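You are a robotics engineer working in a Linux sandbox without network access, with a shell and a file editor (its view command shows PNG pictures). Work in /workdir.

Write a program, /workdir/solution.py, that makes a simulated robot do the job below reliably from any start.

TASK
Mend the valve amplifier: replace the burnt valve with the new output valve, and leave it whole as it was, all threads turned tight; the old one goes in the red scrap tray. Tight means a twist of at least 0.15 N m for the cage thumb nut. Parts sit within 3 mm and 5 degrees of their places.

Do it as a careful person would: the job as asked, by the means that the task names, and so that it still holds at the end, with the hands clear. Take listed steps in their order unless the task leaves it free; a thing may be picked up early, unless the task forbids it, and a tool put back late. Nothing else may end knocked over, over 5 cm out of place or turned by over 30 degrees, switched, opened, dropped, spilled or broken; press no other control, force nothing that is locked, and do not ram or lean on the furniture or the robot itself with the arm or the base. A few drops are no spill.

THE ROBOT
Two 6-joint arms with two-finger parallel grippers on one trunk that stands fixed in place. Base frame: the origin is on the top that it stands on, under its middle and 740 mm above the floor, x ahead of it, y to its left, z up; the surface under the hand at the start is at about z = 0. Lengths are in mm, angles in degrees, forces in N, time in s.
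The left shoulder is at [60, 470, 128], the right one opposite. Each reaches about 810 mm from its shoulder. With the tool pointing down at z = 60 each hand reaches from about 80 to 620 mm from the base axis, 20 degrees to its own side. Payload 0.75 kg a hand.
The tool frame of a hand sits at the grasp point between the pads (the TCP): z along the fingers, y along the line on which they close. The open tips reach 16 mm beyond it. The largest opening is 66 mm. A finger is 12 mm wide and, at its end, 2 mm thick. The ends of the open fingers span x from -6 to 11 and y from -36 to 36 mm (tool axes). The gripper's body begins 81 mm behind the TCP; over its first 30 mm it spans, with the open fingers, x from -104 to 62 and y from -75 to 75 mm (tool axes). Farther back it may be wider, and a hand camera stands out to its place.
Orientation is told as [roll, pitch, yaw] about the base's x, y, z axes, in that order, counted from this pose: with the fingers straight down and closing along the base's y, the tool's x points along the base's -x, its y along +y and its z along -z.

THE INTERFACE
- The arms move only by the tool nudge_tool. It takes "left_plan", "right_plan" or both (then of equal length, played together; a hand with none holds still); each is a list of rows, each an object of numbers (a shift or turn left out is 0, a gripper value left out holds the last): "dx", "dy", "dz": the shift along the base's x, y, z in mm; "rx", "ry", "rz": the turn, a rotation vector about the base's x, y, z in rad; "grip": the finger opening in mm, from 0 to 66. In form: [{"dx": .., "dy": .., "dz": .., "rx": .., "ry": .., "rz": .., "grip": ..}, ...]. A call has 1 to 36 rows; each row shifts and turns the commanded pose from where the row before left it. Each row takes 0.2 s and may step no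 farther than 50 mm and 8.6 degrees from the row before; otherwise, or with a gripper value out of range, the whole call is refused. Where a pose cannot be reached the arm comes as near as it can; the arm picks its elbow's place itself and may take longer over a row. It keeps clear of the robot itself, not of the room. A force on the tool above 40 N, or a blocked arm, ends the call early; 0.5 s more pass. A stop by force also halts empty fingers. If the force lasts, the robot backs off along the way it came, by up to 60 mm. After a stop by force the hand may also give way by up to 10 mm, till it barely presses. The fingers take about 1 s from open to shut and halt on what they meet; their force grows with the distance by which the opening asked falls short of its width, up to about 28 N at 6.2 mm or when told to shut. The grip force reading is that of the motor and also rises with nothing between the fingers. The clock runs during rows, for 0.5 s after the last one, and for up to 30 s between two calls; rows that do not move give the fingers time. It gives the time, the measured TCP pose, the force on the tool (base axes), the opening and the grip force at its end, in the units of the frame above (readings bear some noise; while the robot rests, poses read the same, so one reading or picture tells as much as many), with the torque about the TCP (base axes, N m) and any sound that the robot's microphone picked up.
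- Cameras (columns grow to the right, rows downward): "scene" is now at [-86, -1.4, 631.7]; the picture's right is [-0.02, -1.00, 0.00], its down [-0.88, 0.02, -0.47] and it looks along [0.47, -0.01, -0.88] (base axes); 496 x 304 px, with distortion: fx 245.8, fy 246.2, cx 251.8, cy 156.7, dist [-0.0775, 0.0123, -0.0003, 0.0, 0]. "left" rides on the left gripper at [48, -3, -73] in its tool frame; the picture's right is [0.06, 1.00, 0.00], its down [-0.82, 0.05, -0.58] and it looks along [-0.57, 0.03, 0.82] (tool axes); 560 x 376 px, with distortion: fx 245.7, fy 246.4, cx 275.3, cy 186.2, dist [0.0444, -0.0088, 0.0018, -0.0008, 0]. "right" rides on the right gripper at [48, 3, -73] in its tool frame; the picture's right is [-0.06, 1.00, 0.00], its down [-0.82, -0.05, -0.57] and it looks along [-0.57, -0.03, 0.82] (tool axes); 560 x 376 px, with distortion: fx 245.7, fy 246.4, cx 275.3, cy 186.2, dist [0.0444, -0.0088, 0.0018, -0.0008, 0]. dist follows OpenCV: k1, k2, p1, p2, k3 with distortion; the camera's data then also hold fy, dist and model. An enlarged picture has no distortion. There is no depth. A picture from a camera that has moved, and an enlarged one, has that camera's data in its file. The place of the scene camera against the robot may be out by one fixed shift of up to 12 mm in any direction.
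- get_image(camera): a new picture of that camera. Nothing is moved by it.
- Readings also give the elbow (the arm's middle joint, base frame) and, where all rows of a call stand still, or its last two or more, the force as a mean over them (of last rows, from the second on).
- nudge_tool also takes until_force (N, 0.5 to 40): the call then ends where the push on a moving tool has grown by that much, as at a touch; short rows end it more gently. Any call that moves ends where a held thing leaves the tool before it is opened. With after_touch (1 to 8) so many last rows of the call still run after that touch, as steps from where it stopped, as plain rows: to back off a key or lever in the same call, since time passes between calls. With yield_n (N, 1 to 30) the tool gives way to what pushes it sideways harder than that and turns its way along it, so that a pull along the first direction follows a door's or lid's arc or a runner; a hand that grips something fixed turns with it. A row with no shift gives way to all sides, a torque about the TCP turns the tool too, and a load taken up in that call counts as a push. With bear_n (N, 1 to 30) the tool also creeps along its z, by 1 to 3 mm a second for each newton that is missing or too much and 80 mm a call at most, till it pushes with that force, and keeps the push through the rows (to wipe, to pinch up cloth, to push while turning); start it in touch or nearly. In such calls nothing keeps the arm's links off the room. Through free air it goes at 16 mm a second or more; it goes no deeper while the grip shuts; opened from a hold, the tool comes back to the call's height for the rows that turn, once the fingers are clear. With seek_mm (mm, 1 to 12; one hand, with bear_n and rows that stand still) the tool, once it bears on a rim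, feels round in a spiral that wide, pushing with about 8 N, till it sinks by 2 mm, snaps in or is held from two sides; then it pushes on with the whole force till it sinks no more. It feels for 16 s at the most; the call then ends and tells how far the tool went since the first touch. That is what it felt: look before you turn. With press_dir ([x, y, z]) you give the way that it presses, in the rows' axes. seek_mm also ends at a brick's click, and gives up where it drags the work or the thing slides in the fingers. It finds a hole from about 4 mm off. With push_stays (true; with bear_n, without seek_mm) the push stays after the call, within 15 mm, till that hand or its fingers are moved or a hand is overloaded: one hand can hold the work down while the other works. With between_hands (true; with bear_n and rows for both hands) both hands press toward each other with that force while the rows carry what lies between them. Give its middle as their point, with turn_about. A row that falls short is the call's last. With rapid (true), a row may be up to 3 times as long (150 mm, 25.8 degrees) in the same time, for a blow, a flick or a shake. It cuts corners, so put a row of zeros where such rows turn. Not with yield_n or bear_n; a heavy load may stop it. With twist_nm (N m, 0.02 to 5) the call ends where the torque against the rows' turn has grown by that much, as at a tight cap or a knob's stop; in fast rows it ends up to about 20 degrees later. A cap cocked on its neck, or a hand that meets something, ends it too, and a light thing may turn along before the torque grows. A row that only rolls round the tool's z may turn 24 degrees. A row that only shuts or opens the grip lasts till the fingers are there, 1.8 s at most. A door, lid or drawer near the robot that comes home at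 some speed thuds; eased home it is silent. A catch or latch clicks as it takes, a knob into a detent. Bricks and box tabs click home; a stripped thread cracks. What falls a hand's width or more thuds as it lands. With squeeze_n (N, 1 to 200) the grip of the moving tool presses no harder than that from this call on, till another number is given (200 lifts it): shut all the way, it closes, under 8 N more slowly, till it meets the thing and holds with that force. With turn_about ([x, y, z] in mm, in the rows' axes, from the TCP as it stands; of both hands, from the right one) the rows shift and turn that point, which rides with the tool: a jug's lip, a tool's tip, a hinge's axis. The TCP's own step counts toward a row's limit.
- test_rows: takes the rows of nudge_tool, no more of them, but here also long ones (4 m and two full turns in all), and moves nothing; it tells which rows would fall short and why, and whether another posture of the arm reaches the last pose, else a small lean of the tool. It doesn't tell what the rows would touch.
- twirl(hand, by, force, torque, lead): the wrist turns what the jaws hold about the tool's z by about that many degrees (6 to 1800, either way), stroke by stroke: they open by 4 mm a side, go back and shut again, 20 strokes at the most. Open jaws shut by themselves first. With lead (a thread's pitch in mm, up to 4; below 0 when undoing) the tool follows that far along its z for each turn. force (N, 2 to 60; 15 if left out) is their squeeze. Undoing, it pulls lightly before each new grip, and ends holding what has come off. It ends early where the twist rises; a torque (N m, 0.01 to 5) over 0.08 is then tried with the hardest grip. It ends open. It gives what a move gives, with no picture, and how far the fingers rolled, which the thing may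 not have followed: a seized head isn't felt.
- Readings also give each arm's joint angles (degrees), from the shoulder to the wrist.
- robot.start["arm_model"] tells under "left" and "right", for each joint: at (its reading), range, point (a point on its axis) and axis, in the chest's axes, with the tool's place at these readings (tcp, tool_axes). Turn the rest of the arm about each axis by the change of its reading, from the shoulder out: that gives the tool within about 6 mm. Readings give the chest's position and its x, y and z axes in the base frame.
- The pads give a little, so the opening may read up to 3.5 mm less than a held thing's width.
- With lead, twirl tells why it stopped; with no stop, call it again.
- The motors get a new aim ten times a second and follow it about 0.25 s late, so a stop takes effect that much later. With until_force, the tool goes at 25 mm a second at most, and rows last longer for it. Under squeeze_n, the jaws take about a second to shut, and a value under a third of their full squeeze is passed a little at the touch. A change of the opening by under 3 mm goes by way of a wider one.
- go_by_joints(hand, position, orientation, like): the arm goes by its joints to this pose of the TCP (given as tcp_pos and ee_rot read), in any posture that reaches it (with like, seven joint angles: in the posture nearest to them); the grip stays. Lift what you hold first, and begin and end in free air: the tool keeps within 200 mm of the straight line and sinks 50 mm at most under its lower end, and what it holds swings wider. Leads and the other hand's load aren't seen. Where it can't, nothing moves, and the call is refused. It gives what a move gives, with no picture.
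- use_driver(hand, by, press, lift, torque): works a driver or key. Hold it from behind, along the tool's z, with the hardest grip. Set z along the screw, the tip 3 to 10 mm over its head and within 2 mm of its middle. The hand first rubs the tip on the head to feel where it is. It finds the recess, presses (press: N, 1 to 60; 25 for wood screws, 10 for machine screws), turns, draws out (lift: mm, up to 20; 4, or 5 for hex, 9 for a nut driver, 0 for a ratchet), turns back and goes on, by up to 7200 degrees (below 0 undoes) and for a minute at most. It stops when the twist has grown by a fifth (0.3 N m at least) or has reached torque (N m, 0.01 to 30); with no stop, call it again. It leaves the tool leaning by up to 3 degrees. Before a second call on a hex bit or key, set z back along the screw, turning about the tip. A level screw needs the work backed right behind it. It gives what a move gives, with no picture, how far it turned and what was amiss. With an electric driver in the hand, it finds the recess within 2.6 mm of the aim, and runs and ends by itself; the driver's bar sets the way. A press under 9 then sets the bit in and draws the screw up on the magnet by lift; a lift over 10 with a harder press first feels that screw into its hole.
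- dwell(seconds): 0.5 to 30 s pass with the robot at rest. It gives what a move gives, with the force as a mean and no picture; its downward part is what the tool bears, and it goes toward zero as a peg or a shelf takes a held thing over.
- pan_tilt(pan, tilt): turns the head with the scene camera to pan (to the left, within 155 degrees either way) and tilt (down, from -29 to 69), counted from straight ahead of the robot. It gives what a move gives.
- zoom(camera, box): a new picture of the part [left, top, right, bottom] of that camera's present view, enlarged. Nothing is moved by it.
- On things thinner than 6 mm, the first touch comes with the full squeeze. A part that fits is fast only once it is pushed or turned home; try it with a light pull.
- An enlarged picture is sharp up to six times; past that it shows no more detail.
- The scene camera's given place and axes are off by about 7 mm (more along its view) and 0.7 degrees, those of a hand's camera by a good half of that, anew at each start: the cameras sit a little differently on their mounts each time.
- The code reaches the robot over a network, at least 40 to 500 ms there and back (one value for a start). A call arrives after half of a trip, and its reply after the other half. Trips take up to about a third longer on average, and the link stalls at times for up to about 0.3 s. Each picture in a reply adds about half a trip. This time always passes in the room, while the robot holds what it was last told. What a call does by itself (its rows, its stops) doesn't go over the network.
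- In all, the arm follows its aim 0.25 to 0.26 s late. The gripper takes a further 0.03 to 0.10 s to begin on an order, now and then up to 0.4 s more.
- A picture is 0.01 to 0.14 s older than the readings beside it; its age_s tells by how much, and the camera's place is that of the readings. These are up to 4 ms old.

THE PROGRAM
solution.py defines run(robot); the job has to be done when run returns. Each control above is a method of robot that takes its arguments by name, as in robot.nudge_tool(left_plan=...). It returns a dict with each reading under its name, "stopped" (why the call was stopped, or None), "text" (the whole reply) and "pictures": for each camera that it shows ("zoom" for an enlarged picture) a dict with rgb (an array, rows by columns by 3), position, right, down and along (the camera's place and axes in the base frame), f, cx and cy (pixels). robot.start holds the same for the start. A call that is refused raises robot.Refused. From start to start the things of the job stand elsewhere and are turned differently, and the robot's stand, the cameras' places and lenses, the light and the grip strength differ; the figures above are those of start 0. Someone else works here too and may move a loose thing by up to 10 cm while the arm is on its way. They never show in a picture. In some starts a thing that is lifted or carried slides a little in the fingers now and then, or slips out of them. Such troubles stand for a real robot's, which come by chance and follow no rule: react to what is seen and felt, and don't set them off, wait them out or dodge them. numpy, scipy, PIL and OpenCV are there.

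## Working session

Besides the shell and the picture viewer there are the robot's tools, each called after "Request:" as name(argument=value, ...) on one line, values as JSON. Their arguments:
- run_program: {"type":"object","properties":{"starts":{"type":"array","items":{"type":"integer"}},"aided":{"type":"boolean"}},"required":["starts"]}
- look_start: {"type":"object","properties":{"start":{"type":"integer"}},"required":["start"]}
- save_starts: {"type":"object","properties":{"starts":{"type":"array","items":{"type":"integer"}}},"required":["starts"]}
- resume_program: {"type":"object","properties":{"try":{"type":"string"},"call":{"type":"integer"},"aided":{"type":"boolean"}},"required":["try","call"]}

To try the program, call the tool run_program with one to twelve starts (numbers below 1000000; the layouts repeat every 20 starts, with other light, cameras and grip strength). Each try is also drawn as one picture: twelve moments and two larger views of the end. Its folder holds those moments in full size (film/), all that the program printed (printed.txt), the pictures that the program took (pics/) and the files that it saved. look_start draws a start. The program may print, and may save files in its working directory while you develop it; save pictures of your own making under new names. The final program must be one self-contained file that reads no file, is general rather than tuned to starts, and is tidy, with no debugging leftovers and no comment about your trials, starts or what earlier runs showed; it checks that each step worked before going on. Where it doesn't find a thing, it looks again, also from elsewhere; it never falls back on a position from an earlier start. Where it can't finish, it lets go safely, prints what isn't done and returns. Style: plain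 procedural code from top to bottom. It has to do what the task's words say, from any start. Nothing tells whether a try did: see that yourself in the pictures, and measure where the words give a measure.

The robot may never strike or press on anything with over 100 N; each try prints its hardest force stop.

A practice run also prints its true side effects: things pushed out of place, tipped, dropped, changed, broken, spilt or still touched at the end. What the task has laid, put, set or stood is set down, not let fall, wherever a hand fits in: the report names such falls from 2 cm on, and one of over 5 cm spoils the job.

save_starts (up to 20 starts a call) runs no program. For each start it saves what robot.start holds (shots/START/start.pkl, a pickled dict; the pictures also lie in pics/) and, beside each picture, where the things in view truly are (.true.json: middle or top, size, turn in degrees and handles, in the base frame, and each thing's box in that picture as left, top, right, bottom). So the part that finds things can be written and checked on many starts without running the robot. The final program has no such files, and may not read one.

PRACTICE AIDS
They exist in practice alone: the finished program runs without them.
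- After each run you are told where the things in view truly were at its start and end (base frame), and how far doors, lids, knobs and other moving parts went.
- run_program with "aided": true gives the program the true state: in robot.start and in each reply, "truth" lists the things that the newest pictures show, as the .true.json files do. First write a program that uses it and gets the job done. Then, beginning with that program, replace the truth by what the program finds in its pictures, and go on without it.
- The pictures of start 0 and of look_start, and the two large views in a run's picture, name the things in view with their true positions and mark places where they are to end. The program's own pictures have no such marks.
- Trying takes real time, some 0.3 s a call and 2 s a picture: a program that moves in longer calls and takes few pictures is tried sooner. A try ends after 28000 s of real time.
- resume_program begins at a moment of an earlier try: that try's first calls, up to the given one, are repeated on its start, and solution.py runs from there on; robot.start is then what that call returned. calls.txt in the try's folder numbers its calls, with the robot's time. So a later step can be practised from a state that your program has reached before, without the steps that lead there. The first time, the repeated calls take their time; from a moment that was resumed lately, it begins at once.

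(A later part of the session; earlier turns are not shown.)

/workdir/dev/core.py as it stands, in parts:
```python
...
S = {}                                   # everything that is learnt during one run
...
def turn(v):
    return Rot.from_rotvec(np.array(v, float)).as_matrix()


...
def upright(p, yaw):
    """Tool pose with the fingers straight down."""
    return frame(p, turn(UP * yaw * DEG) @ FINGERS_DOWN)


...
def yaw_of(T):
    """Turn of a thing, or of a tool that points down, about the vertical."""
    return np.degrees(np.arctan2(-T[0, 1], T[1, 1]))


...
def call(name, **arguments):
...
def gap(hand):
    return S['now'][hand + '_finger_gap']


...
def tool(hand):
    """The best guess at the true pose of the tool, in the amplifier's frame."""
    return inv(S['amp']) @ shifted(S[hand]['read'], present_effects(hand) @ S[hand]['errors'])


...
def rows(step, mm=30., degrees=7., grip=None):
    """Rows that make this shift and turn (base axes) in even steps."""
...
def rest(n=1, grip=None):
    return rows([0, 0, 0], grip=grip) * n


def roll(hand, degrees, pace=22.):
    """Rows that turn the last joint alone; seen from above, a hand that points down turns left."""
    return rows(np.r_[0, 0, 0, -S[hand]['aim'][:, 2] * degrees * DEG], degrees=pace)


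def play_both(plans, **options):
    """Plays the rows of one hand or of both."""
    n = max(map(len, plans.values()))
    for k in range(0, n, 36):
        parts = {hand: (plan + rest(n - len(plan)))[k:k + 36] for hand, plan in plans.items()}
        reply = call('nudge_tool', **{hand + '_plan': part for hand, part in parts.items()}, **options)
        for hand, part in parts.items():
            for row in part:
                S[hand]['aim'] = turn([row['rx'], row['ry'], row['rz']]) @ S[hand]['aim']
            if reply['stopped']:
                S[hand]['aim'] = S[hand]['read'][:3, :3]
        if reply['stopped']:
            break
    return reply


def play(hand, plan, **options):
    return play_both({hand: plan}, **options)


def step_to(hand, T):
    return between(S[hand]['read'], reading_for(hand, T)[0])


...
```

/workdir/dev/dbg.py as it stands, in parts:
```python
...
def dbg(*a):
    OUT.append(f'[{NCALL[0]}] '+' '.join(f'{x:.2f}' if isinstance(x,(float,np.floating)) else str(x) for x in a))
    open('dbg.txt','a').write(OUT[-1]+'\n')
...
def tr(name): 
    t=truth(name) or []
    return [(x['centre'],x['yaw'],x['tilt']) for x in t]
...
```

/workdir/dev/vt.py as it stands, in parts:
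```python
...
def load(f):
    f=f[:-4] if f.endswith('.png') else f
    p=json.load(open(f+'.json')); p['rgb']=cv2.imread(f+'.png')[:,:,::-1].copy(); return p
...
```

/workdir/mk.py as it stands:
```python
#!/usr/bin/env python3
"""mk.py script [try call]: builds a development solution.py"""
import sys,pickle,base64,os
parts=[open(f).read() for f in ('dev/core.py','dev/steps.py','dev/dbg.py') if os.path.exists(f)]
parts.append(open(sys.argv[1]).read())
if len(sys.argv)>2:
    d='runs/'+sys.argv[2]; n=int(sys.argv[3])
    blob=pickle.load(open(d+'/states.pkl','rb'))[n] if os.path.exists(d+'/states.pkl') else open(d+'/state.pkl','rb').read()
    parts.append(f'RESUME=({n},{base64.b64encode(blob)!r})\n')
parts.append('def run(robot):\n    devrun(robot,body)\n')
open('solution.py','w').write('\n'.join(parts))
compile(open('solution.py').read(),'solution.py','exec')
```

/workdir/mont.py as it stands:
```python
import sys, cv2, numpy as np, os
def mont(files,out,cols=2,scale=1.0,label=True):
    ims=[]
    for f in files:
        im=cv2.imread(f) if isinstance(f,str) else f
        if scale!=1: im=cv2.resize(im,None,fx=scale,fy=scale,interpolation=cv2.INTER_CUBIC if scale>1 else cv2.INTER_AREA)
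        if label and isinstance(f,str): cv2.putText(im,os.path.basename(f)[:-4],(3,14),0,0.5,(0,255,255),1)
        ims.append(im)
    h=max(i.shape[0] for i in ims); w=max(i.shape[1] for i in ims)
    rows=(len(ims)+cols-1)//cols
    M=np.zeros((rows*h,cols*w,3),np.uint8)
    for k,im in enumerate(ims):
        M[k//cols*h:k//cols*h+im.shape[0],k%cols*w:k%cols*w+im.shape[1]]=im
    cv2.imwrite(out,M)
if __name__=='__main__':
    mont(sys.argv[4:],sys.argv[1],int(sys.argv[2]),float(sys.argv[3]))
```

```bash
cd /workdir; cat runs/013_start0/dbg.txt | cut -c1-160 | awk 'NR<50 || NR>85'
```

```text
[10] mount left 0.94 [-2.25  0.67  1.74] [0.   0.06 0.14]
[12] bearing left score 0.81 n 499 x [ 0.34  5.95 -2.71] [ 2.3  -2.61 -3.72]
[12]  left t 12.30 [ 19.84 137.11 251.79] tilt [-2.23  2.91] yaw -85.9 F [-3.9, 5.0, -3.7] T [-0.08, -0.01, 0.06] gap 65.60 gf 0.10 q6 -36.90
[14] bearing left score 0.75 n 323 x [-0.04  0.48  0.24] [ 0.02  0.   -0.  ]
[14]  left t 16.40 [  0.3  121.18 184.73] tilt [-0.87 -0.11] yaw -90.4 F [1.4, -1.2, 2.6] T [0.05, 0.11, -0.09] gap 29.90 gf 0.10 q6 -35.90
[16] bearing left score 0.66 n 196 x [-0.3   0.26  0.58] [-0.08  0.07 -0.11]
[16]  left t 18.70 [ -0.54 122.22 110.75] tilt [ 0.15 -0.14] yaw -89.8 F [1.1, -0.2, 2.3] T [0.09, 0.09, -0.03] gap 29.90 gf 0.00 q6 -35.10
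[17] [-0.13  0.66 -0.13 -0.    0.    0.  ]
[18] bearing left score 0.65 n 200 x [ 0.17  0.11 -0.08] [-0.05  0.   -0.02]
[18]  left t 21.80 [  0.28 121.53 111.87] tilt [ 0.25 -0.26] yaw -90.0 F [0.9, -1.6, 3.6] T [0.12, 0.01, 0.02] gap 29.90 gf 0.00 q6 -35.30
[19]  left t 24.60 [ -0.02 121.44  85.37] tilt [ 0.19 -0.24] yaw -90.1 F [0.8, -1.4, 3.7] T [0.08, 0.1, 0.01] gap 29.90 gf 0.00 q6 -35.30
[20] mount right 0.88 [-2.55 -4.91  0.13] [ 0.03 -0.07 -0.39]
[22] bearing right score 0.76 n 491 x [ 2.51 -3.49 -1.38] [-3.54 -0.69  0.94]
[22]  right t 27.80 [  19.   -140.43  251.18] tilt [3.52 1.  ] yaw 88.8 F [-4.4, -7.5, -4.3] T [0.01, 0.08, -0.06] gap 65.90 gf 0.00 q6 -30.20
[24] bearing right score 0.73 n 315 x [0.03 0.61 0.3 ] [ 0.05 -0.1  -0.  ]
[24]  right t 32.10 [   1.31 -122.3   182.23] tilt [ 0.5  -0.22] yaw 90.3 F [-0.9, -1.7, 1.7] T [0.05, 0.0, 0.1] gap 29.80 gf 0.10 q6 -27.80
[26] bearing right score 0.66 n 191 x [0.1  0.48 0.42] [0.08 0.03 0.02]
[26]  right t 34.50 [   0.28 -123.14  113.32] tilt [ 0.38 -0.19] yaw 90.0 F [1.5, 0.0, 2.6] T [-0.1, -0.01, 0.04] gap 29.80 gf 0.10 q6 -27.40
[31] [ 0.93 -0.09  0.8  -0.   -0.   -0.  ]
[32] bearing right score 0.68 n 187 x [ 0.05 -0.1  -0.01] [0.04 0.01 0.01]
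[32]  right t 47.80 [  -0.88 -121.97  111.02] tilt [0.03 0.11] yaw 90.0 F [1.5, 5.3, 0.8] T [-0.05, 0.06, 0.04] gap 29.80 gf 0.30 q6 -27.30
[33]  right t 50.70 [  -0.49 -121.74   88.93] tilt [ 0.6  -0.16] yaw 89.9 F [-0.3, 0.1, 3.0] T [-0.07, 0.06, 0.05] gap 29.80 gf 0.10 q6 -27.20
[34]  left t 52.20 [ -0.17 122.85  82.51] tilt [ 0.5  -0.26] yaw -90.1 F [0.8, -0.8, 1.3] T [0.1, 0.05, 0.02] gap 22.60 gf 28.30 q6 -35.20
[35] tighten left t 53.70 [ -0.06 122.75  82.51] tilt [ 0.43 -0.23] yaw -91.7 F [-1.5, 2.9, 0.1] T [-0.09, -0.26, 0.13] gap 22.60 gf 28.40 q6 -36.90
[35] [([252.0, 172.0, 68.0], -92.0, 0), ([252.0, -72.0, 68.0], -90.0, 0)]
[36] tighten left t 55.20 [ -0.03 122.7   82.54] tilt [ 0.46 -0.21] yaw -93.4 F [-1.4, 2.4, 0.5] T [-0.11, -0.32, 0.11] gap 22.60 gf 27.60 q6 -38.60
[36] [([252.0, 172.0, 68.0], -93.0, 0), ([252.0, -72.0, 68.0], -90.0, 0)]
[37] tighten left t 56.70 [  0.03 122.68  82.54] tilt [ 0.47 -0.21] yaw -95.6 F [-1.0, 2.6, 0.8] T [-0.08, -0.27, 0.13] gap 22.60 gf 28.20 q6 -40.80
[37] [([252.0, 172.0, 67.0], -95.0, 0), ([252.0, -72.0, 68.0], -90.0, 0)]
[38] tighten left t 58.20 [ -0.01 122.73  82.51] tilt [ 0.52 -0.19] yaw -97.1 F [-0.3, 0.1, 1.2] T [-0.09, -0.07, 0.19] gap 22.60 gf 27.80 q6 -42.20
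[38] [([252.0, 172.0, 67.0], -97.0, 0), ([252.0, -72.0, 68.0], -90.0, 0)]
[39] tighten left t 59.80 [ -0.02 122.73  82.51] tilt [ 0.53 -0.21] yaw -99.6 F [-0.7, 3.0, 0.3] T [-0.14, -0.32, 0.16] gap 22.60 gf 27.70 q6 -44.70
[39] [([252.0, 172.0, 67.0], -99.0, 0), ([252.0, -72.0, 68.0], -90.0, 0)]
[40] tighten left t 61.30 [  0.52 123.23  82.69] tilt [ 0.65 -0.32] yaw -111.2 F [-0.2, 1.7, 1.4] T [-0.18, -0.18, 0.23] gap 22.60 gf 27.50 q6 -56.30
[40] [([252.0, 172.0, 67.0], -107.0, 0), ([252.0, -72.0, 68.0], -90.0, 0)]
[42]  left t 71.40 [ -0.68 122.52  82.44] tilt [ 0.44 -0.04] yaw -111.9 F [1.3, -1.1, 1.3] T [0.13, 0.03, 0.0] gap 28.50 gf 0.00 q6 -57.20
[42]  right t 71.40 [   0.43 -122.75   84.66] tilt [ 0.09 -0.15] yaw 67.6 F [1.2, 0.6, 1.8] T [-0.08, 0.03, 0.09] gap 28.40 gf 0.00 q6 -4.90
[42] 0 [([252.0, 172.0, 68.0], 21.0, 0), ([252.0, -72.0, 68.0], 36.0, 0)]
[43]  left t 79.30 [ -0.58 122.47  82.37] tilt [0.35 0.03] yaw -111.5 F [1.1, -0.7, 0.1] T [0.05, 0.07, 0.11] gap 28.40 gf 0.10 q6 -56.90
[43]  right t 79.30 [   1.05 -122.71   84.19] tilt [ 0.14 -0.28] yaw 67.5 F [0.9, 1.0, 2.2] T [-0.08, 0.07, 0.05] gap 28.40 gf 0.00 q6 -4.80
[43] 1 [([252.0, 172.0, 68.0], 149.0, 0), ([252.0, -72.0, 68.0], 162.0, 0)]
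[44]  left t 87.40 [ -0.3  123.02  82.54] tilt [0.35 0.01] yaw -111.7 F [0.6, 0.0, 0.4] T [0.03, 0.03, 0.05] gap 28.40 gf 0.10 q6 -57.10
[44]  right t 87.40 [   0.17 -122.63   84.  ] tilt [0.07 0.06] yaw 67.6 F [-0.5, -0.2, 1.1] T [-0.07, 0.03, 0.05] gap 28.40 gf 0.00 q6 -5.00
[44] 2 [([252.0, 172.0, 69.0], -83.0, 0), ([252.0, -72.0, 69.0], -71.0, 0)]
[45]  left t 95.30 [ -0.31 122.37  82.7 ] tilt [0.12 0.  ] yaw -111.7 F [-0.5, 1.2, -0.5] T [-0.1, -0.07, 0.07] gap 28.70 gf 0.10 q6 -57.30
[45]  right t 95.30 [   0.64 -123.33   83.53] tilt [-0.06  0.03] yaw 67.3 F [1.1, 1.3, 0.9] T [-0.06, 0.06, 0.08] gap 28.70 gf 0.00 q6 -4.80
[45] 3 [([252.0, 172.0, 69.0], 45.0, 0), ([252.0, -72.0, 69.0], 57.0, 0)]
[46]  left t 103.60 [ -0.31 122.71  83.29] tilt [0.07 0.13] yaw -111.7 F [0.3, -1.8, -0.1] T [0.04, -0.04, 0.1] gap 29.50 gf 0.10 q6 -57.30
[46]  right t 103.60 [   0.65 -122.93   83.45] tilt [ 0.03 -0.01] yaw 67.2 F [0.6, 1.8, 2.1] T [-0.08, 0.05, 0.08] gap 28.70 gf 0.10 q6 -4.70
[61] pull left t 197.10 [ -0.26 122.41  89.61] tilt [0.34 0.2 ] yaw -68.2 F [1.6, -2.1, -21.0] T [-0.31, -0.2, -0.07] gap 22.30 gf 28.20 q6 -13.70
[61] pull right t 197.10 [   0.16 -122.84   87.73] tilt [-0.25  0.12] yaw 110.6 F [0.6, -1.0, -19.2] T [0.26, -0.15, -0.07] gap 22.50 gf 28.50 q6 -47.90
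[61] [([252.0, 172.0, 73.0], 166.0, 0), ([252.0, -72.0, 73.0], 167.0, 0)]
[64] pull left t 203.60 [ -0.14 122.03  89.89] tilt [0.24 0.18] yaw -68.2 F [3.7, -4.2, -20.4] T [-0.34, -0.24, -0.09] gap 22.40 gf 27.40 q6 -13.70
[64] pull right t 203.60 [   0.05 -121.64   87.84] tilt [-0.16  0.15] yaw 110.9 F [-0.6, 0.5, -20.1] T [0.33, -0.08, -0.05] gap 22.60 gf 28.10 q6 -48.10
[64] [([252.0, 172.0, 73.0], -149.0, 0), ([252.0, -72.0, 73.0], -150.0, 0)]
[67] pull left t 210.10 [ -0.65 122.51  90.  ] tilt [0.4  0.33] yaw -68.2 F [2.2, -3.5, -20.7] T [-0.29, -0.23, -0.14] gap 22.50 gf 27.90 q6 -13.80
[67] pull right t 210.10 [  -0.54 -121.02   87.57] tilt [-0.06  0.18] yaw 111.0 F [0.0, 0.7, -20.7] T [0.33, -0.18, -0.03] gap 22.50 gf 28.10 q6 -48.20
[67] [([251.0, 172.0, 74.0], -104.0, 0), ([252.0, -72.0, 74.0], -106.0, 0)]
[70] pull left t 216.30 [ -2.37 125.18  93.3 ] tilt [1.03 0.67] yaw -68.1 F [0.6, 1.5, -4.5] T [-0.08, -0.08, -0.06] gap 22.60 gf 28.20 q6 -13.70
[70] pull right t 216.30 [  -1.85 -124.48   90.98] tilt [-1.15  0.5 ] yaw 111.0 F [0.8, 0.4, -4.7] T [0.09, 0.01, -0.07] gap 22.50 gf 28.00 q6 -48.10
[70] [([249.0, 175.0, 79.0], -61.0, 1), ([250.0, -75.0, 78.0], -63.0, 1)]
[72] bearing left score 0.66 n 180 x [-0.33  0.3   0.27] [-0.04  0.08  0.  ]
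[72]  left t 218.20 [ -1.42 123.58 124.71] tilt [-0.34  0.62] yaw -90.1 F [-1.0, 0.0, -5.0] T [-0.08, -0.09, 0.03] gap 22.60 gf 28.40 q6 -36.10
[75] bearing left score 0.63 n 109 x [ 0.65 -0.04  0.4 ] [ 0.02 -0.02  0.05]
[75]  left t 221.10 [ -7.94 200.79 132.96] tilt [-0.99 -0.39] yaw -90.2 F [2.3, -4.9, 0.2] T [0.02, 0.1, 0.09] gap 22.60 gf 27.40 q6 -43.20
[77] bearing left score 0.73 n 76 x [0.34 0.09 0.26] [-0.03 -0.01  0.05]
[77]  left t 223.40 [ -9.49 206.08  49.46] tilt [-0.71 -0.34] yaw -90.0 F [0.9, -0.6, 2.7] T [0.04, 0.11, -0.05] gap 22.60 gf 28.30 q6 -43.50
[78]    >> nudge_tool stopped in row 10 (left hand): the force on the tool changed by as much as was asked; the commanded pose now lies on the row's line, as fa
[78] touch left t 227.10 [ -8.74 206.34  24.49] tilt [-0.64 -0.48] yaw -89.7 F [-1.6, 1.5, -0.6] T [-0.11, -0.02, -0.05] gap 22.60 gf 28.00 q6 -43.00
[78] [([243.0, 256.0, 10.0], -82.0, 0), ([251.0, -75.0, 81.0], -63.0, 1)]
[79] open left t 228.60 [ -9.12 206.12  24.51] tilt [-0.74 -0.38] yaw -89.8 F [0.6, -0.9, 0.4] T [0.07, 0.03, 0.03] gap 39.90 gf 0.00 q6 -43.30
[81] bearing left score 0.72 n 105 x [-0.37 -0.16  0.06] [0.01 0.04 0.01]
[82] [([243.0, 256.0, 10.0], -82.0, 0), ([251.0, -75.0, 81.0], -63.0, 1)]
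[84] bearing left score 0.82 n 369 x [-0.59 -0.57 -0.36] [ 0.04 -0.02  0.12]
[84]  left t 233.80 [ -6.23 203.3  188.73] tilt [-0.08  0.07] yaw -90.2 F [0.4, 0.4, -3.8] T [-0.09, -0.02, -0.06] gap 65.50 gf 0.00 q6 -43.10
[86] bearing right score 0.61 n 151 x [-0.06 -0.16 -0.13] [0.02 0.03 0.02]
[86]  right t 236.50 [  -1.12 -126.85  117.5 ] tilt [-1.18 -0.08] yaw 90.4 F [-0.6, -0.7, -3.6] T [0.05, 0.02, 0.1] gap 22.50 gf 27.80 q6 -27.40
[88]    >> nudge_tool heard: thud | STOPPED None
[89] bearing right score 0.79 n 99 x [ 0.41 -0.97  0.04] [ 0.04 -0.08  0.02]
[89]  right t 239.60 [ -92.06 -126.81  129.36] tilt [ 0.38 -0.56] yaw 89.6 F [2.4, 7.8, 0.4] T [-0.08, 0.06, 0.09] gap 0.00 gf 22.00 q6 -15.40
[90]    >> nudge_tool stopped in row 1 (right hand): the held thing left the tool; the commanded pose is now the measured one | STOPPED stopped in row 1 (right 
[91] bearing right score 0.79 n 96 x [-0.09 -0.12  0.09] [ 0.04 -0.02  0.03]
[91]  right t 241.30 [ -91.98 -128.26  128.25] tilt [-0.02 -0.59] yaw 89.5 F [-1.3, -5.3, -1.6] T [0.1, 0.0, -0.01] gap 0.00 gf 21.70 q6 -15.20
[92] touch right t 244.90 [ -91.48 -125.27  104.96] tilt [ 1.   -0.76] yaw 89.5 F [0.5, 0.9, 2.2] T [-0.08, -0.02, 0.05] gap 0.00 gf 21.20 q6 -15.20
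[92] [([243.0, 256.0, 10.0], -82.0, 0), ([92.0, -56.0, 10.0], -72.0, 65)]
[93] open right t 246.80 [ -91.79 -125.64  104.06] tilt [ 0.9  -0.66] yaw 89.5 F [-0.5, 0.0, 2.2] T [-0.04, -0.03, 0.02] gap 40.00 gf 0.10 q6 -15.20
[95] bearing right score 0.73 n 195 x [-0.01  0.04 -0.27] [-0.06  0.02 -0.01]
[96] [([243.0, 256.0, 10.0], -82.0, 0), ([92.0, -56.0, 10.0], -72.0, 65)]
[98] bearing right score 0.78 n 324 x [ 0.17  0.18 -0.67] [-0.09 -0.02  0.08]
[98]  right t 251.90 [ -93.82 -128.98  190.46] tilt [ 0.07 -0.2 ] yaw 89.7 F [-0.2, 0.2, -4.2] T [0.03, -0.09, -0.09] gap 66.30 gf 0.10 q6 -15.60
[100] bearing right score 0.79 n 493 x [ 0.28 -0.52  0.85] [-0.04  0.07  0.05]
[100]  right t 255.10 [  -0.18 -294.59  258.08] tilt [ 1.6 -0. ] yaw 89.9 F [3.4, 5.6, 2.2] T [0.0, -0.11, -0.07] gap 66.30 gf 0.10 q6 -42.90
[106] bearing left score 0.84 n 390 x [-0.35  0.38  0.17] [ 0.15 -0.05  0.09]
[106]  left t 259.80 [  0.39 101.6  217.47] tilt [0.47 0.14] yaw -90.3 F [-3.0, 5.9, -3.5] T [-0.11, 0.0, -0.06] gap 65.50 gf 0.10 q6 -33.80
[108] bearing left score 0.87 n 182 x [ 0.28  0.15 -0.57] [ 0.03 -0.07  0.06]
[108]  left t 262.40 [  1.01   0.16 183.1 ] tilt [ 0.29 -0.03] yaw -90.0 F [-4.0, 10.5, -3.2] T [-0.04, -0.04, -0.08] gap 65.50 gf 0.00 q6 -27.10
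[113] bearing left score 0.88 n 181 x [ 0.03 -0.05 -0.06] [-0.   -0.02  0.01]
[113]  left t 273.30 [ -0.1   -0.15 182.58] tilt [ 0.2  -0.04] yaw -89.9 F [5.0, -10.4, 2.6] T [0.14, 0.0, 0.05] gap 65.50 gf 0.20 q6 -26.80
[115] bearing left score 0.81 n 153 x [-0.08 -0.06 -0.18] [ 0.02 -0.02  0.03]
[115]  left t 276.70 [ -0.7    0.28 149.56] tilt [-0.33 -0.27] yaw -89.7 F [2.8, -5.8, 2.1] T [0.09, 0.02, -0.09] gap 65.50 gf 0.10 q6 -26.60
[116] shut left t 279.40 [ -0.62   0.23 149.43] tilt [-0.41 -0.23] yaw -89.7 F [1.5, -2.8, 0.6] T [-0.23, 0.01, -0.07] gap 53.40 gf 27.60 q6 -26.60
[116] [([251.0, 50.0, 104.0], -90.0, 0)]
[118] lift left t 281.50 [ -0.93   1.38 152.82] tilt [ 0.1  -0.14] yaw -89.7 F [-0.4, 3.8, -6.1] T [-0.35, -0.14, -0.09] gap 53.40 gf 28.10 q6 -26.60
[118] [([251.0, 51.0, 108.0], -90.0, 1)]
[119] lift left t 282.80 [ -1.12   1.19 156.04] tilt [ 0.2  -0.14] yaw -89.7 F [-0.8, 4.4, -5.9] T [-0.34, -0.16, -0.08] gap 53.40 gf 27.90 q6 -26.70
[119] [([251.0, 51.0, 111.0], -90.0, 1)]
[120] lift left t 284.10 [ -1.13   1.63 159.93] tilt [ 0.3  -0.05] yaw -89.8 F [-0.2, 4.8, -5.8] T [-0.35, -0.2, -0.14] gap 53.40 gf 27.80 q6 -26.70
[120] [([251.0, 51.0, 115.0], -90.0, 1)]
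[121] lift left t 285.40 [ -1.98   3.02 163.83] tilt [0.81 0.14] yaw -89.7 F [-1.6, 4.8, -5.2] T [-0.06, -0.12, -0.04] gap 53.40 gf 28.00 q6 -26.70
[121] [([250.0, 53.0, 119.0], -90.0, 0)]
[122] lift left t 286.90 [ -1.97   2.49 173.55] tilt [0.91 0.15] yaw -89.8 F [-1.1, 4.8, -5.7] T [-0.04, -0.12, -0.02] gap 53.40 gf 28.10 q6 -26.70
[122] [([250.0, 52.0, 128.0], -90.0, 0)]
[124] lift left t 289.40 [ -1.83   2.2  194.22] tilt [0.81 0.16] yaw -89.8 F [-2.2, 6.4, -6.3] T [-0.08, -0.09, 0.07] gap 53.40 gf 27.80 q6 -26.70
[124] [([250.0, 52.0, 149.0], -90.0, 0)]
[125] lift left t 291.50 [ -2.35   2.03 229.72] tilt [0.1  0.05] yaw -90.4 F [-4.5, 10.3, -7.2] T [-0.09, -0.09, 0.06] gap 53.40 gf 28.00 q6 -27.40
[125] [([249.0, 51.0, 184.0], -91.0, 1)]
[127] lift left t 294.10 [ -2.14   1.23 260.03] tilt [0.02 0.07] yaw -91.0 F [-4.9, 11.8, -8.7] T [-0.08, -0.07, 0.04] gap 53.40 gf 27.90 q6 -27.90
[127] [([250.0, 50.0, 215.0], -91.0, 1)]
[131]  left t 300.60 [ 91.76 328.54 255.45] tilt [-0.97  0.36] yaw -90.3 F [6.7, -3.5, 1.1] T [0.08, 0.0, 0.05] gap 53.40 gf 28.00 q6 -75.20
[131] [([343.0, 376.0, 209.0], -91.0, 2)]
[132]  left t 303.30 [ 87.42 332.63 113.91] tilt [-0.57 -0.76] yaw -89.9 F [1.4, -0.1, 1.2] T [0.03, 0.12, -0.02] gap 53.40 gf 27.50 q6 -74.90
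[132] [([339.0, 381.0, 68.0], -90.0, 2)]
[134]    >> nudge_tool stopped in row 10 (left hand): the force on the tool changed by as much as was asked; the commanded pose now lies on the row's line, as f
[134] touch left t 306.80 [ 86.81 333.04  93.9 ] tilt [-0.36 -0.57] yaw -89.6 F [-2.3, 1.3, -1.3] T [-0.13, -0.13, 0.03] gap 53.40 gf 28.10 q6 -74.60
[134] [([338.0, 382.0, 48.0], -90.0, 0)]
[135] open left t 308.30 [ 85.08 333.98  93.87] tilt [-0.04 -0.08] yaw -89.6 F [-2.9, 1.8, 0.0] T [-0.06, -0.09, -0.08] gap 65.90 gf 0.00 q6 -74.40
[137] [([338.0, 382.0, 48.0], -90.0, 0)]
```

```bash
cd /workdir; grep '>>' runs/013_start0/dbg.txt | cut -c1-400; ls runs/013_start0/pics/*.png | xargs -n1 basename | tr '\n' ' '; python3 - <<'E'
import pickle
L=pickle.load(open('runs/013_start0/log.pkl','rb'))
print([(i+1,n,a.get('camera')) for i,(n,a,r) in enumerate(L) if r['pictures']])
E
```

```text
[78]    >> nudge_tool stopped in row 10 (left hand): the force on the tool changed by as much as was asked; the commanded pose now lies on the row's line, as far along as the tool got | STOPPED stopped in row 10 (left hand): the force on the tool changed by as much as was asked; the commanded pose now lies on the row's line, as far along as the tool got
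[88]    >> nudge_tool heard: thud | STOPPED None
[90]    >> nudge_tool stopped in row 1 (right hand): the held thing left the tool; the commanded pose is now the measured one | STOPPED stopped in row 1 (right hand): the held thing left the tool; the commanded pose is now the measured one
[134]    >> nudge_tool stopped in row 10 (left hand): the force on the tool changed by as much as was asked; the commanded pose now lies on the row's line, as far along as the tool got | STOPPED stopped in row 10 (left hand): the force on the tool changed by as much as was asked; the commanded pose now lies on the row's line, as far along as the tool got
000_left.png 000_right.png 000_scene.png 005_scene.png 006_zoom.png 007_scene.png 008_zoom.png 009_scene.png 010_zoom.png 011_left.png 013_left.png 016_left.png 018_left.png 021_left.png 023_right.png 026_right.png 028_right.png 031_right.png 039_right.png 062_left.png 063_right.png 098_left.png 099_zoom.png 101_left.png 103_left.png 108_left.png 109_zoom.png 111_left.png 113_right.png 114_zoom.png 116_right.png 118_right.png 123_right.png 124_zoom.png 126_right.png 128_right.png 129_scene.png 130_zoom.png 131_scene.png 132_zoom.png 134_left.png 136_left.png 142_left.png 144_left.png 146_left.png 153_left.png 156_left.png 158_left.png 159_scene.png 160_zoom.png 163_left.png 167_left.png 170_left.png 171_scene.png 172_zoom.png 173_scene.png 174_zoom.png 175_scene.png 176_zoom.png [(4, 'get_image', 'scene'), (5, 'zoom', 'scene'), (6, 'get_image', 'scene'), (7, 'zoom', 'scene'), (8, 'get_image', 'scene'), (9, 'zoom', 'scene'), (10, 'get_image', 'left'), (12, 'get_image', 'left'), (14, 'get_image', 'left'), (16, 'get_image', 'left'), (18, 'get_image', 'left'), (20, 'get_image', 'right'), (22, 'get_image', 'right'), (24, 'get_image', 'right'),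 (26, 'get_image', 'right'), (32, 'get_image', 'right'), (47, 'get_image', 'left'), (48, 'get_image', 'right'), (72, 'get_image', 'left'), (73, 'zoom', 'left'), (75, 'get_image', 'left'), (77, 'get_image', 'left'), (81, 'get_image', 'left'), (82, 'zoom', 'left'), (84, 'get_image', 'left'), (86, 'get_image', 'right'), (87, 'zoom', 'right'), (89, 'get_image', 'right'), (91, 'get_image', 'right'), (95, 'get_image', 'right'), (96, 'zoom', 'right'), (98, 'get_image', 'right'), (100, 'get_image', 'right'), (101, 'get_image', 'scene'), (102, 'zoom', 'scene'), (103, 'get_image', 'scene'), (104, 'zoom', 'scene'), (106, 'get_image', 'left'), (108, 'get_image', 'left'), (113, 'get_image', 'left'), (115, 'get_image', 'left'), (117, 'get_image', 'left'), (123, 'get_image', 'left'), (126, 'get_image', 'left'), (128, 'get_image', 'left'), (129, 'get_image', 'scene'), (130, 'zoom', 'scene'), (133, 'get_image', 'left'), (137, 'get_image', 'left'), (139, 'get_image', 'left'), (140, 'get_image', 'scene'), (141, 'zoom', 'scene'), (142, 'get_image', 'scene'), (143, 'zoom', 'scene'), (144, 'get_image', 'scene'), (145, 'zoom', 'scene')]
```

```bash
cd /workdir; python3 mont.py pics/m.png 3 1 runs/013_start0/pics/{006_zoom,008_zoom,010_zoom,108_left,109_zoom,114_zoom,123_right,130_zoom,132_zoom}.png;  python3 mont.py pics/m2.png 3 1 runs/013_start0/pics/{142_left,146_left,156_left,158_left,160_zoom,167_left,170_left,172_zoom,174_zoom}.png
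```

```text
(no output)
```

View /workdir/pics/m.png

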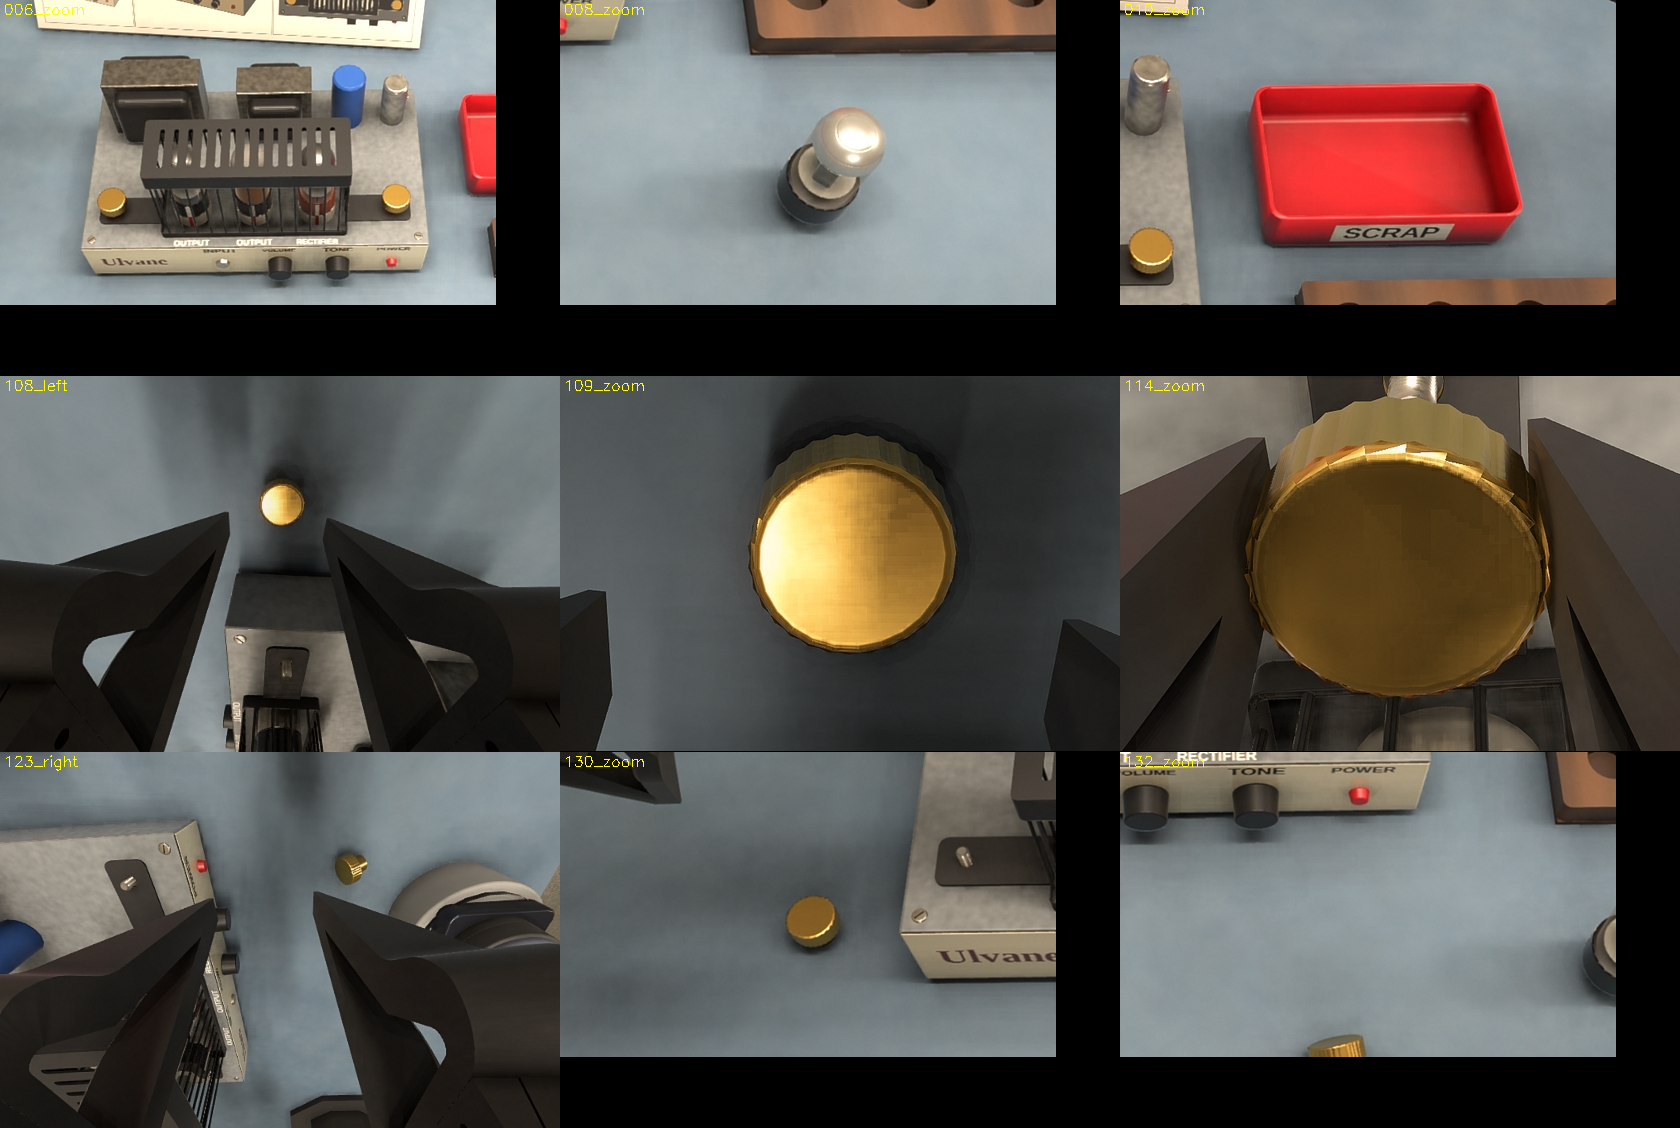

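View /workdir/pics/m2.png

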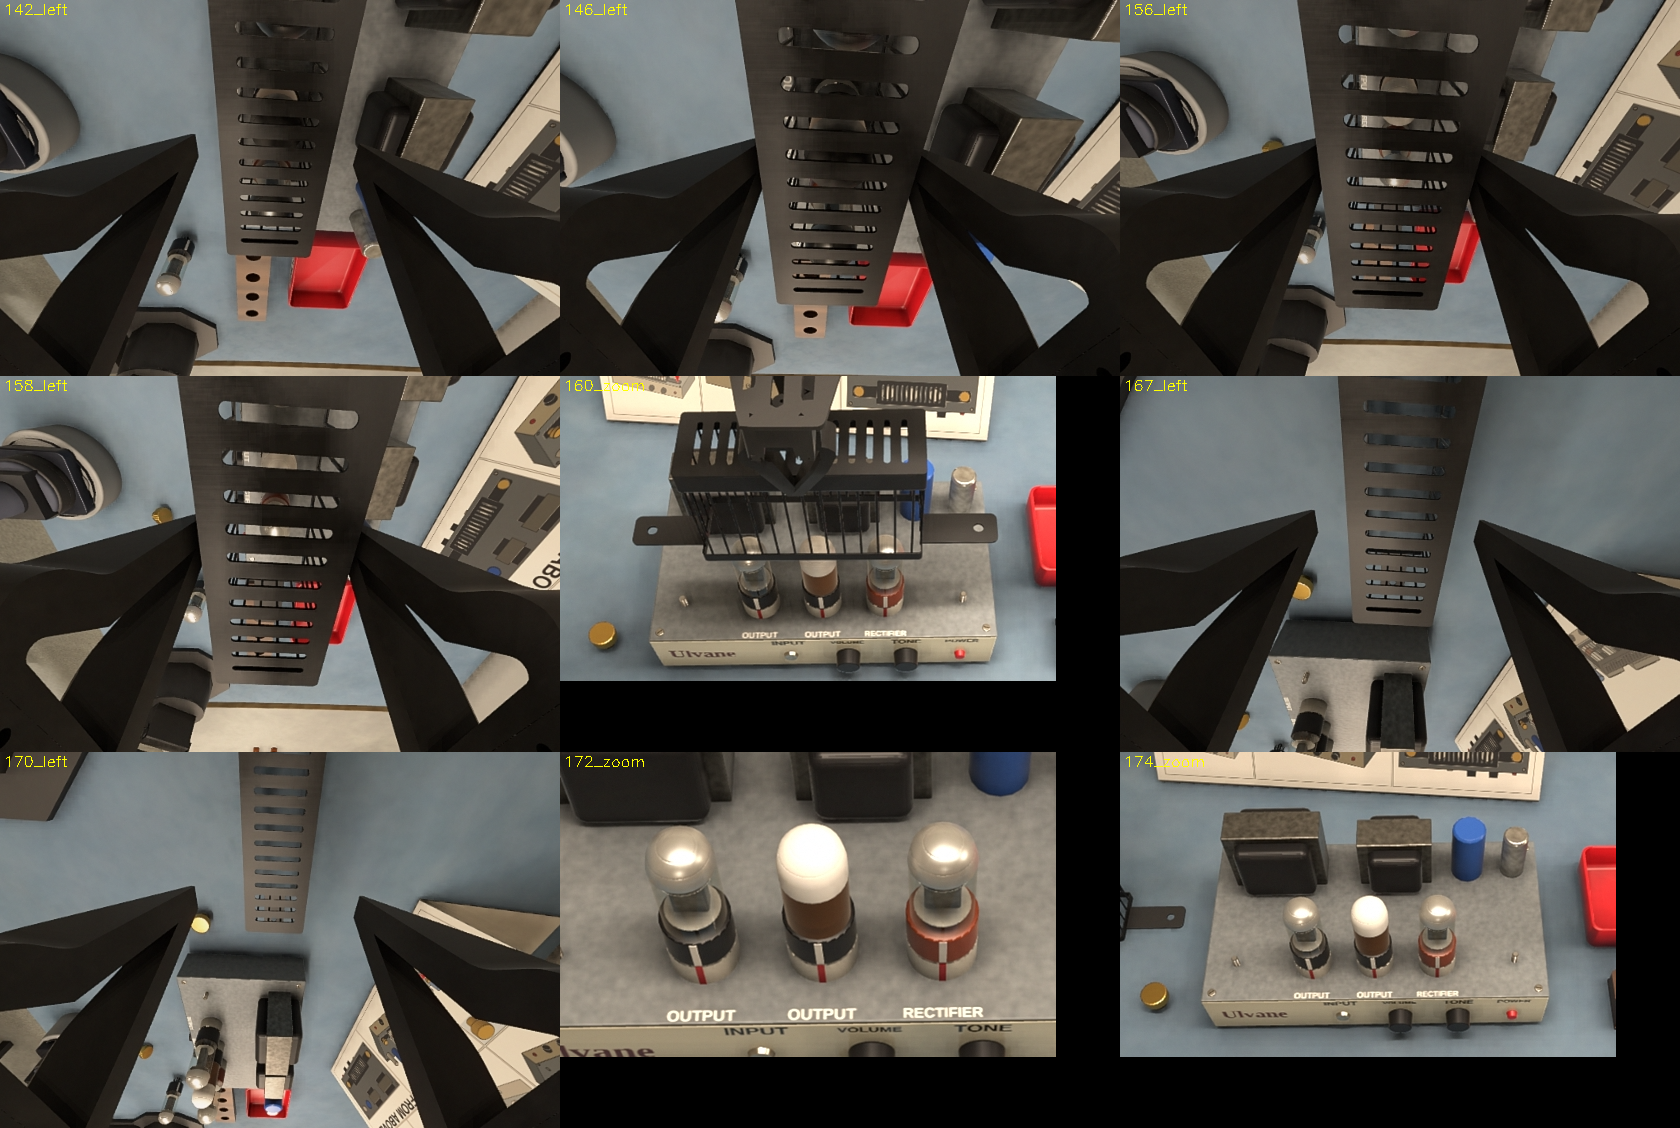

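```bash
cd /workdir; python3 - <<'E'
s=open('dev/core.py').read()
old=s[s.index("        for hand, part in parts.items():\n"):s.index("        if reply['stopped']:\n            break\n    return reply\n\n\ndef play(")]
new='''        for hand, part in parts.items():
            for row in part:
                S[hand]['aim'] = turn([row['rx'], row['ry'], row['rz']]) @ S[hand]['aim']
            if 'measured one' in (reply['stopped'] or ''):
                S[hand]['aim'] = S[hand]['read'][:3, :3]
'''
s=s.replace(old,new)
open('dev/core.py','w').write(s)
E
cat > dev/e10.py <<'E'
def tz(h,tag):
    r=call('dwell',seconds=1.5); dbg(tag,h,'t',r['time'],'Tz',r[h+'_ft_torque'][2],'q6',r[h+'_joint angles'][6],'gap',gap(h),tool(h)[:3,3],[t[1] for t in tr('cage thumb nut')])
def body():
    h='left'
    play(h,rest(1,30)); 
    for d in (20,-6,-6,6,6): play(h,roll(h,d,4)); tz(h,f'free {d}')
    play(h,rest(1,0)); tz(h,'shut')
    for i in range(10): play(h,roll(h,-4,2)); tz(h,'cw')
    play(h,rest(1,30)+roll(h,40)+rest(1)+rest(1,0)); tz(h,'regrip')
    play(h,roll(h,-40,2),twist_nm=0.2); tz(h,'twist .2')
    play(h,rest(1,30)); play(h,roll(h,-70-yaw_of(tool(h)))+rest(1)+rest(1,0)); tz(h,'regrip')
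    for i in range(6): play(h,roll(h,-2,2)); tz(h,'cw')
    for i in range(3): play(h,roll(h,2,2)); tz(h,'ccw')
    h='right'
    play(h,rows([0,0,-6])+roll(h,-20)+rest(1)+rest(1,0)); tz(h,'shut')
    for i in range(8): play(h,roll(h,2,2)); tz(h,'ccw')
    play(h,roll(h,20)); tz(h,'ccw')
    for i in range(10): play(h,roll(h,-4,2)); tz(h,'cw')
    play(h,rest(1,30)+roll(h,40)+rest(1)); 
    r=call('twirl',hand=h,by=40,force=15,torque=0.2,lead=1.0); tz(h,'twirl')
E
./mk.py dev/e10.py 013_start0 34
```

```text
(no output)
```

Request:
resume_program(try="013_start0", call=34, aided=true)

```text
start 0: the program ran to its end; ended at 279 s after 101 calls; force stops 0; side effects: va nut is still touched; picture: runs/014_start0/film.png
truly, at the start (base frame, mm): valve cage middle [252.0, 50.0, 104.0], turned -90.0 degrees; output valve middle [252.0, 104.0, 100.0], turned -90.0 degrees; output valve middle [135.0, -181.0, 43.0], turned 143.0 degrees; rectifier valve middle [252.0, -4.0, 100.0], turned -90.0 degrees; cage thumb nut middle [252.0, 172.0, 68.0], turned -90.0 degrees; cage thumb nut middle [252.0, -72.0, 68.0], turned -90.0 degrees; burnt valve middle [252.0, 50.0, 100.0], turned -90.0 degrees; red scrap tray top [345.0, -225.0, 4.0], turned -90.0 degrees; amplifier chassis middle [293.0, 50.0, 62.0], turned -90.0 degrees; scrap tray middle [345.0, -225.0, 17.0], turned -90.0 degrees; valve holder middle [235.0, -270.0, 10.0], turned 0.0 degrees; leaflet middle [595.0, 81.0, 133.0], turned -95.0 degrees
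truly, at the end (base frame, mm): valve cage middle [252.0, 50.0, 104.0], turned -90.0 degrees; output valve middle [252.0, 104.0, 100.0], turned -90.0 degrees; output valve middle [135.0, -181.0, 43.0], turned 143.0 degrees; rectifier valve middle [252.0, -4.0, 100.0], turned -90.0 degrees; cage thumb nut middle [252.0, 172.0, 67.0], turned -112.0 degrees; cage thumb nut middle [252.0, -72.0, 68.0], turned -97.0 degrees; burnt valve middle [252.0, 50.0, 100.0], turned -90.0 degrees; red scrap tray top [345.0, -225.0, 4.0], turned -90.0 degrees; amplifier chassis middle [293.0, 50.0, 62.0], turned -90.0 degrees; scrap tray middle [345.0, -225.0, 17.0], turned -90.0 degrees; valve holder middle [235.0, -270.0, 10.0], turned 0.0 degrees; leaflet middle [595.0, 81.0, 133.0], turned -95.0 degrees
```

```bash
cd /workdir; cat runs/014_start0/dbg.txt | cut -c1-400
```

```text
[37] free 20 left t 58.10 Tz -0.06 q6 -15.60 gap 29.80 [ -0.84 123.03  82.74] [-90.0, -90.0]
[39] free -6 left t 61.80 Tz 0.11 q6 -20.60 gap 29.80 [ -0.46 123.14  82.62] [-90.0, -90.0]
[41] free -6 left t 65.80 Tz 0.04 q6 -26.80 gap 29.80 [ -0.97 122.89  82.44] [-90.0, -90.0]
[43] free 6 left t 69.50 Tz -0.06 q6 -21.60 gap 29.80 [ -1.04 122.61  82.25] [-90.0, -90.0]
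[45] free 6 left t 73.30 Tz -0.08 q6 -15.60 gap 29.80 [ -1.24 122.6   81.96] [-90.0, -90.0]
[47] shut left t 77.20 Tz -0.09 q6 -15.50 gap 22.70 [ -0.52 123.01  82.15] [-90.0, -90.0]
[49] cw left t 80.80 Tz 0.16 q6 -18.50 gap 22.70 [ -0.55 123.05  82.12] [-93.0, -90.0]
[51] cw left t 84.80 Tz 0.15 q6 -22.30 gap 22.70 [ -0.45 123.04  82.11] [-97.0, -90.0]
[53] cw left t 88.80 Tz 0.16 q6 -26.40 gap 22.70 [ -0.35 123.05  82.11] [-101.0, -90.0]
[55] cw left t 92.70 Tz 0.18 q6 -30.20 gap 22.50 [ -0.22 123.11  82.23] [-104.0, -90.0]
[57] cw left t 96.60 Tz 0.14 q6 -34.70 gap 22.40 [ -0.07 123.62  81.81] [-104.0, -90.0]
[59] cw left t 100.60 Tz 0.15 q6 -38.30 gap 22.40 [  0.02 123.42  81.81] [-106.0, -90.0]
[61] cw left t 104.50 Tz 0.18 q6 -42.60 gap 22.40 [  0.16 123.58  81.83] [-108.0, -90.0]
[63] cw left t 108.30 Tz 0.21 q6 -46.10 gap 22.40 [  0.18 123.39  81.8 ] [-110.0, -90.0]
[65] cw left t 112.30 Tz 0.18 q6 -50.50 gap 22.40 [  0.42 123.4   81.72] [-113.0, -90.0]
[67] cw left t 116.20 Tz 0.22 q6 -53.90 gap 22.30 [  0.61 123.8   81.9 ] [-114.0, -90.0]
[69] regrip left t 121.40 Tz -0.08 q6 -15.50 gap 22.70 [ -0.75 123.5   81.94] [-114.0, -90.0]
[70]    >> nudge_tool stopped in row 8 (left hand): the torque grew by the amount asked; the commanded pose is now the measured one | STOPPED stopped in row 8 (left hand): the torque grew by the amount asked; the commanded pose is now the measured one
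[71] twist .2 left t 127.00 Tz -0.16 q6 -26.10 gap 22.60 [ -0.34 123.38  81.95] [-114.0, -90.0]
[74] regrip left t 132.80 Tz -0.10 q6 -15.30 gap 22.50 [ -0.29 122.67  81.78] [-114.0, -90.0]
[76] cw left t 136.30 Tz 0.16 q6 -16.40 gap 22.50 [ -0.19 122.69  81.77] [-115.0, -90.0]
[78] cw left t 139.80 Tz 0.20 q6 -18.30 gap 22.50 [ -0.31 122.99  81.77] [-115.0, -90.0]
[80] cw left t 143.50 Tz 0.16 q6 -21.00 gap 22.50 [ -0.12 122.81  81.77] [-115.0, -90.0]
[82] cw left t 147.30 Tz 0.15 q6 -22.90 gap 22.40 [ -0.06 122.56  81.8 ] [-115.0, -90.0]
[84] cw left t 151.00 Tz 0.15 q6 -24.90 gap 22.40 [  0.03 122.67  81.8 ] [-115.0, -90.0]
[86] cw left t 154.80 Tz 0.14 q6 -26.90 gap 22.40 [  0.01 122.57  81.8 ] [-116.0, -90.0]
[88] ccw left t 158.50 Tz -0.16 q6 -25.50 gap 22.40 [ -0.03 122.54  81.74] [-115.0, -90.0]
[90] ccw left t 162.20 Tz -0.18 q6 -23.60 gap 22.40 [ -0.02 122.44  81.74] [-114.0, -90.0]
[92] ccw left t 165.90 Tz -0.14 q6 -21.60 gap 22.40 [ -0.16 122.4   81.75] [-112.0, -90.0]
[94] shut right t 170.60 Tz 0.09 q6 -7.20 gap 22.50 [  -0.43 -122.29   80.95] [-112.0, -90.0]
[96] ccw right t 174.30 Tz -0.09 q6 -8.40 gap 22.50 [  -0.41 -122.33   80.94] [-112.0, -89.0]
[98] ccw right t 177.80 Tz -0.15 q6 -10.10 gap 22.50 [  -0.51 -122.23   80.94] [-112.0, -87.0]
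[100] ccw right t 181.30 Tz -0.07 q6 -12.80 gap 22.50 [  -0.43 -122.31   80.93] [-112.0, -85.0]
[102] ccw right t 184.90 Tz -0.13 q6 -14.60 gap 22.50 [  -0.52 -122.31   80.93] [-112.0, -83.0]
[104] ccw right t 188.50 Tz -0.11 q6 -16.40 gap 22.50 [  -0.42 -122.21   80.94] [-112.0, -81.0]
[106] ccw right t 192.20 Tz -0.08 q6 -18.60 gap 22.50 [  -0.42 -122.31   80.93] [-112.0, -79.0]
[108] ccw right t 195.70 Tz -0.10 q6 -20.30 gap 22.50 [  -0.42 -122.31   80.93] [-112.0, -78.0]
[110] ccw right t 199.10 Tz -0.12 q6 -22.40 gap 22.50 [  -0.42 -122.31   80.93] [-112.0, -76.0]
[112] ccw right t 202.70 Tz -0.12 q6 -42.70 gap 22.50 [  -0.18 -122.3    80.96] [-112.0, -55.0]
[114] cw right t 206.30 Tz 0.12 q6 -39.40 gap 22.50 [  -0.21 -122.33   80.93] [-112.0, -59.0]
[116] cw right t 210.10 Tz 0.08 q6 -35.20 gap 22.50 [  -0.21 -122.34   80.91] [-112.0, -63.0]
[118] cw right t 213.80 Tz 0.12 q6 -31.40 gap 22.50 [  -0.31 -122.32   80.93] [-112.0, -67.0]
[120] cw right t 217.60 Tz 0.13 q6 -27.40 gap 22.50 [  -0.29 -122.3    80.96] [-112.0, -71.0]
[122] cw right t 221.30 Tz 0.09 q6 -23.60 gap 22.50 [  -0.19 -122.3    80.86] [-112.0, -75.0]
[124] cw right t 225.30 Tz 0.15 q6 -19.30 gap 22.50 [  -0.27 -122.34   80.95] [-112.0, -79.0]
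[126] cw right t 229.00 Tz 0.11 q6 -15.40 gap 22.50 [  -0.3  -122.29   80.86] [-112.0, -83.0]
[128] cw right t 232.90 Tz 0.15 q6 -11.40 gap 22.50 [  -0.38 -122.31   80.87] [-112.0, -87.0]
[130] cw right t 236.60 Tz 0.12 q6 -7.50 gap 22.50 [  -0.38 -122.31   80.87] [-112.0, -91.0]
[132] cw right t 240.30 Tz 0.16 q6 -3.60 gap 22.50 [  -0.41 -122.23   80.84] [-112.0, -94.0]
[134]    >> twirl stopped: the force on the tool changed by as much as was asked; the commanded pose is now the measured one / fingers rolled: 15.0 / strokes: 1 | STOPPED the force on the tool changed by as much as was asked; the commanded pose is now the measured one
[135] twirl right t 278.80 Tz 0.03 q6 28.20 gap 65.90 [ -21.42 -128.33  115.15] [-112.0, -97.0]
```

```bash
cd /workdir; cat > dev/e10.py <<'E'
def tz(h,tag):
    r=S['now']; dbg(tag,h,'t',r['time'],'Tz',r[h+'_ft_torque'][2],'q6',r[h+'_joint angles'][6],'gap',gap(h),tool(h)[:3,3],[t[1] for t in tr('cage thumb nut')])
def body():
    h='left'
    play(h,rest(1,30)+roll(h,18)); tz(h,'open')
    for th in (0.05,0.1): play(h,roll(h,-16,2),twist_nm=th); tz(h,f'free {th}'); play(h,roll(h,-72-yaw_of(tool(h))))
    for y,z in ((122,82),(119,82),(119,77),(122,77),(119,86)):
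        play(h,rest(1,30)); 
        for k in range(2): play(h,rows(step_to(h,upright([0,y,z],-78)))+rest(1,0)+rest(1,30))
        play(h,rest(1,0)); tz(h,f'--- grip {y} {z}')
        for i in range(3): play(h,roll(h,-7,3.5)); tz(h,'cw')
    for th in (0.15,0.25,0.4):
        play(h,rest(1,30)+rows(step_to(h,upright([0,120,78],-76)))+rest(1,0)); tz(h,'regrip')
        play(h,roll(h,-28,2),twist_nm=th); tz(h,f'twist {th}')
E
./mk.py dev/e10.py 013_start0 34
```

```text
(no output)
```

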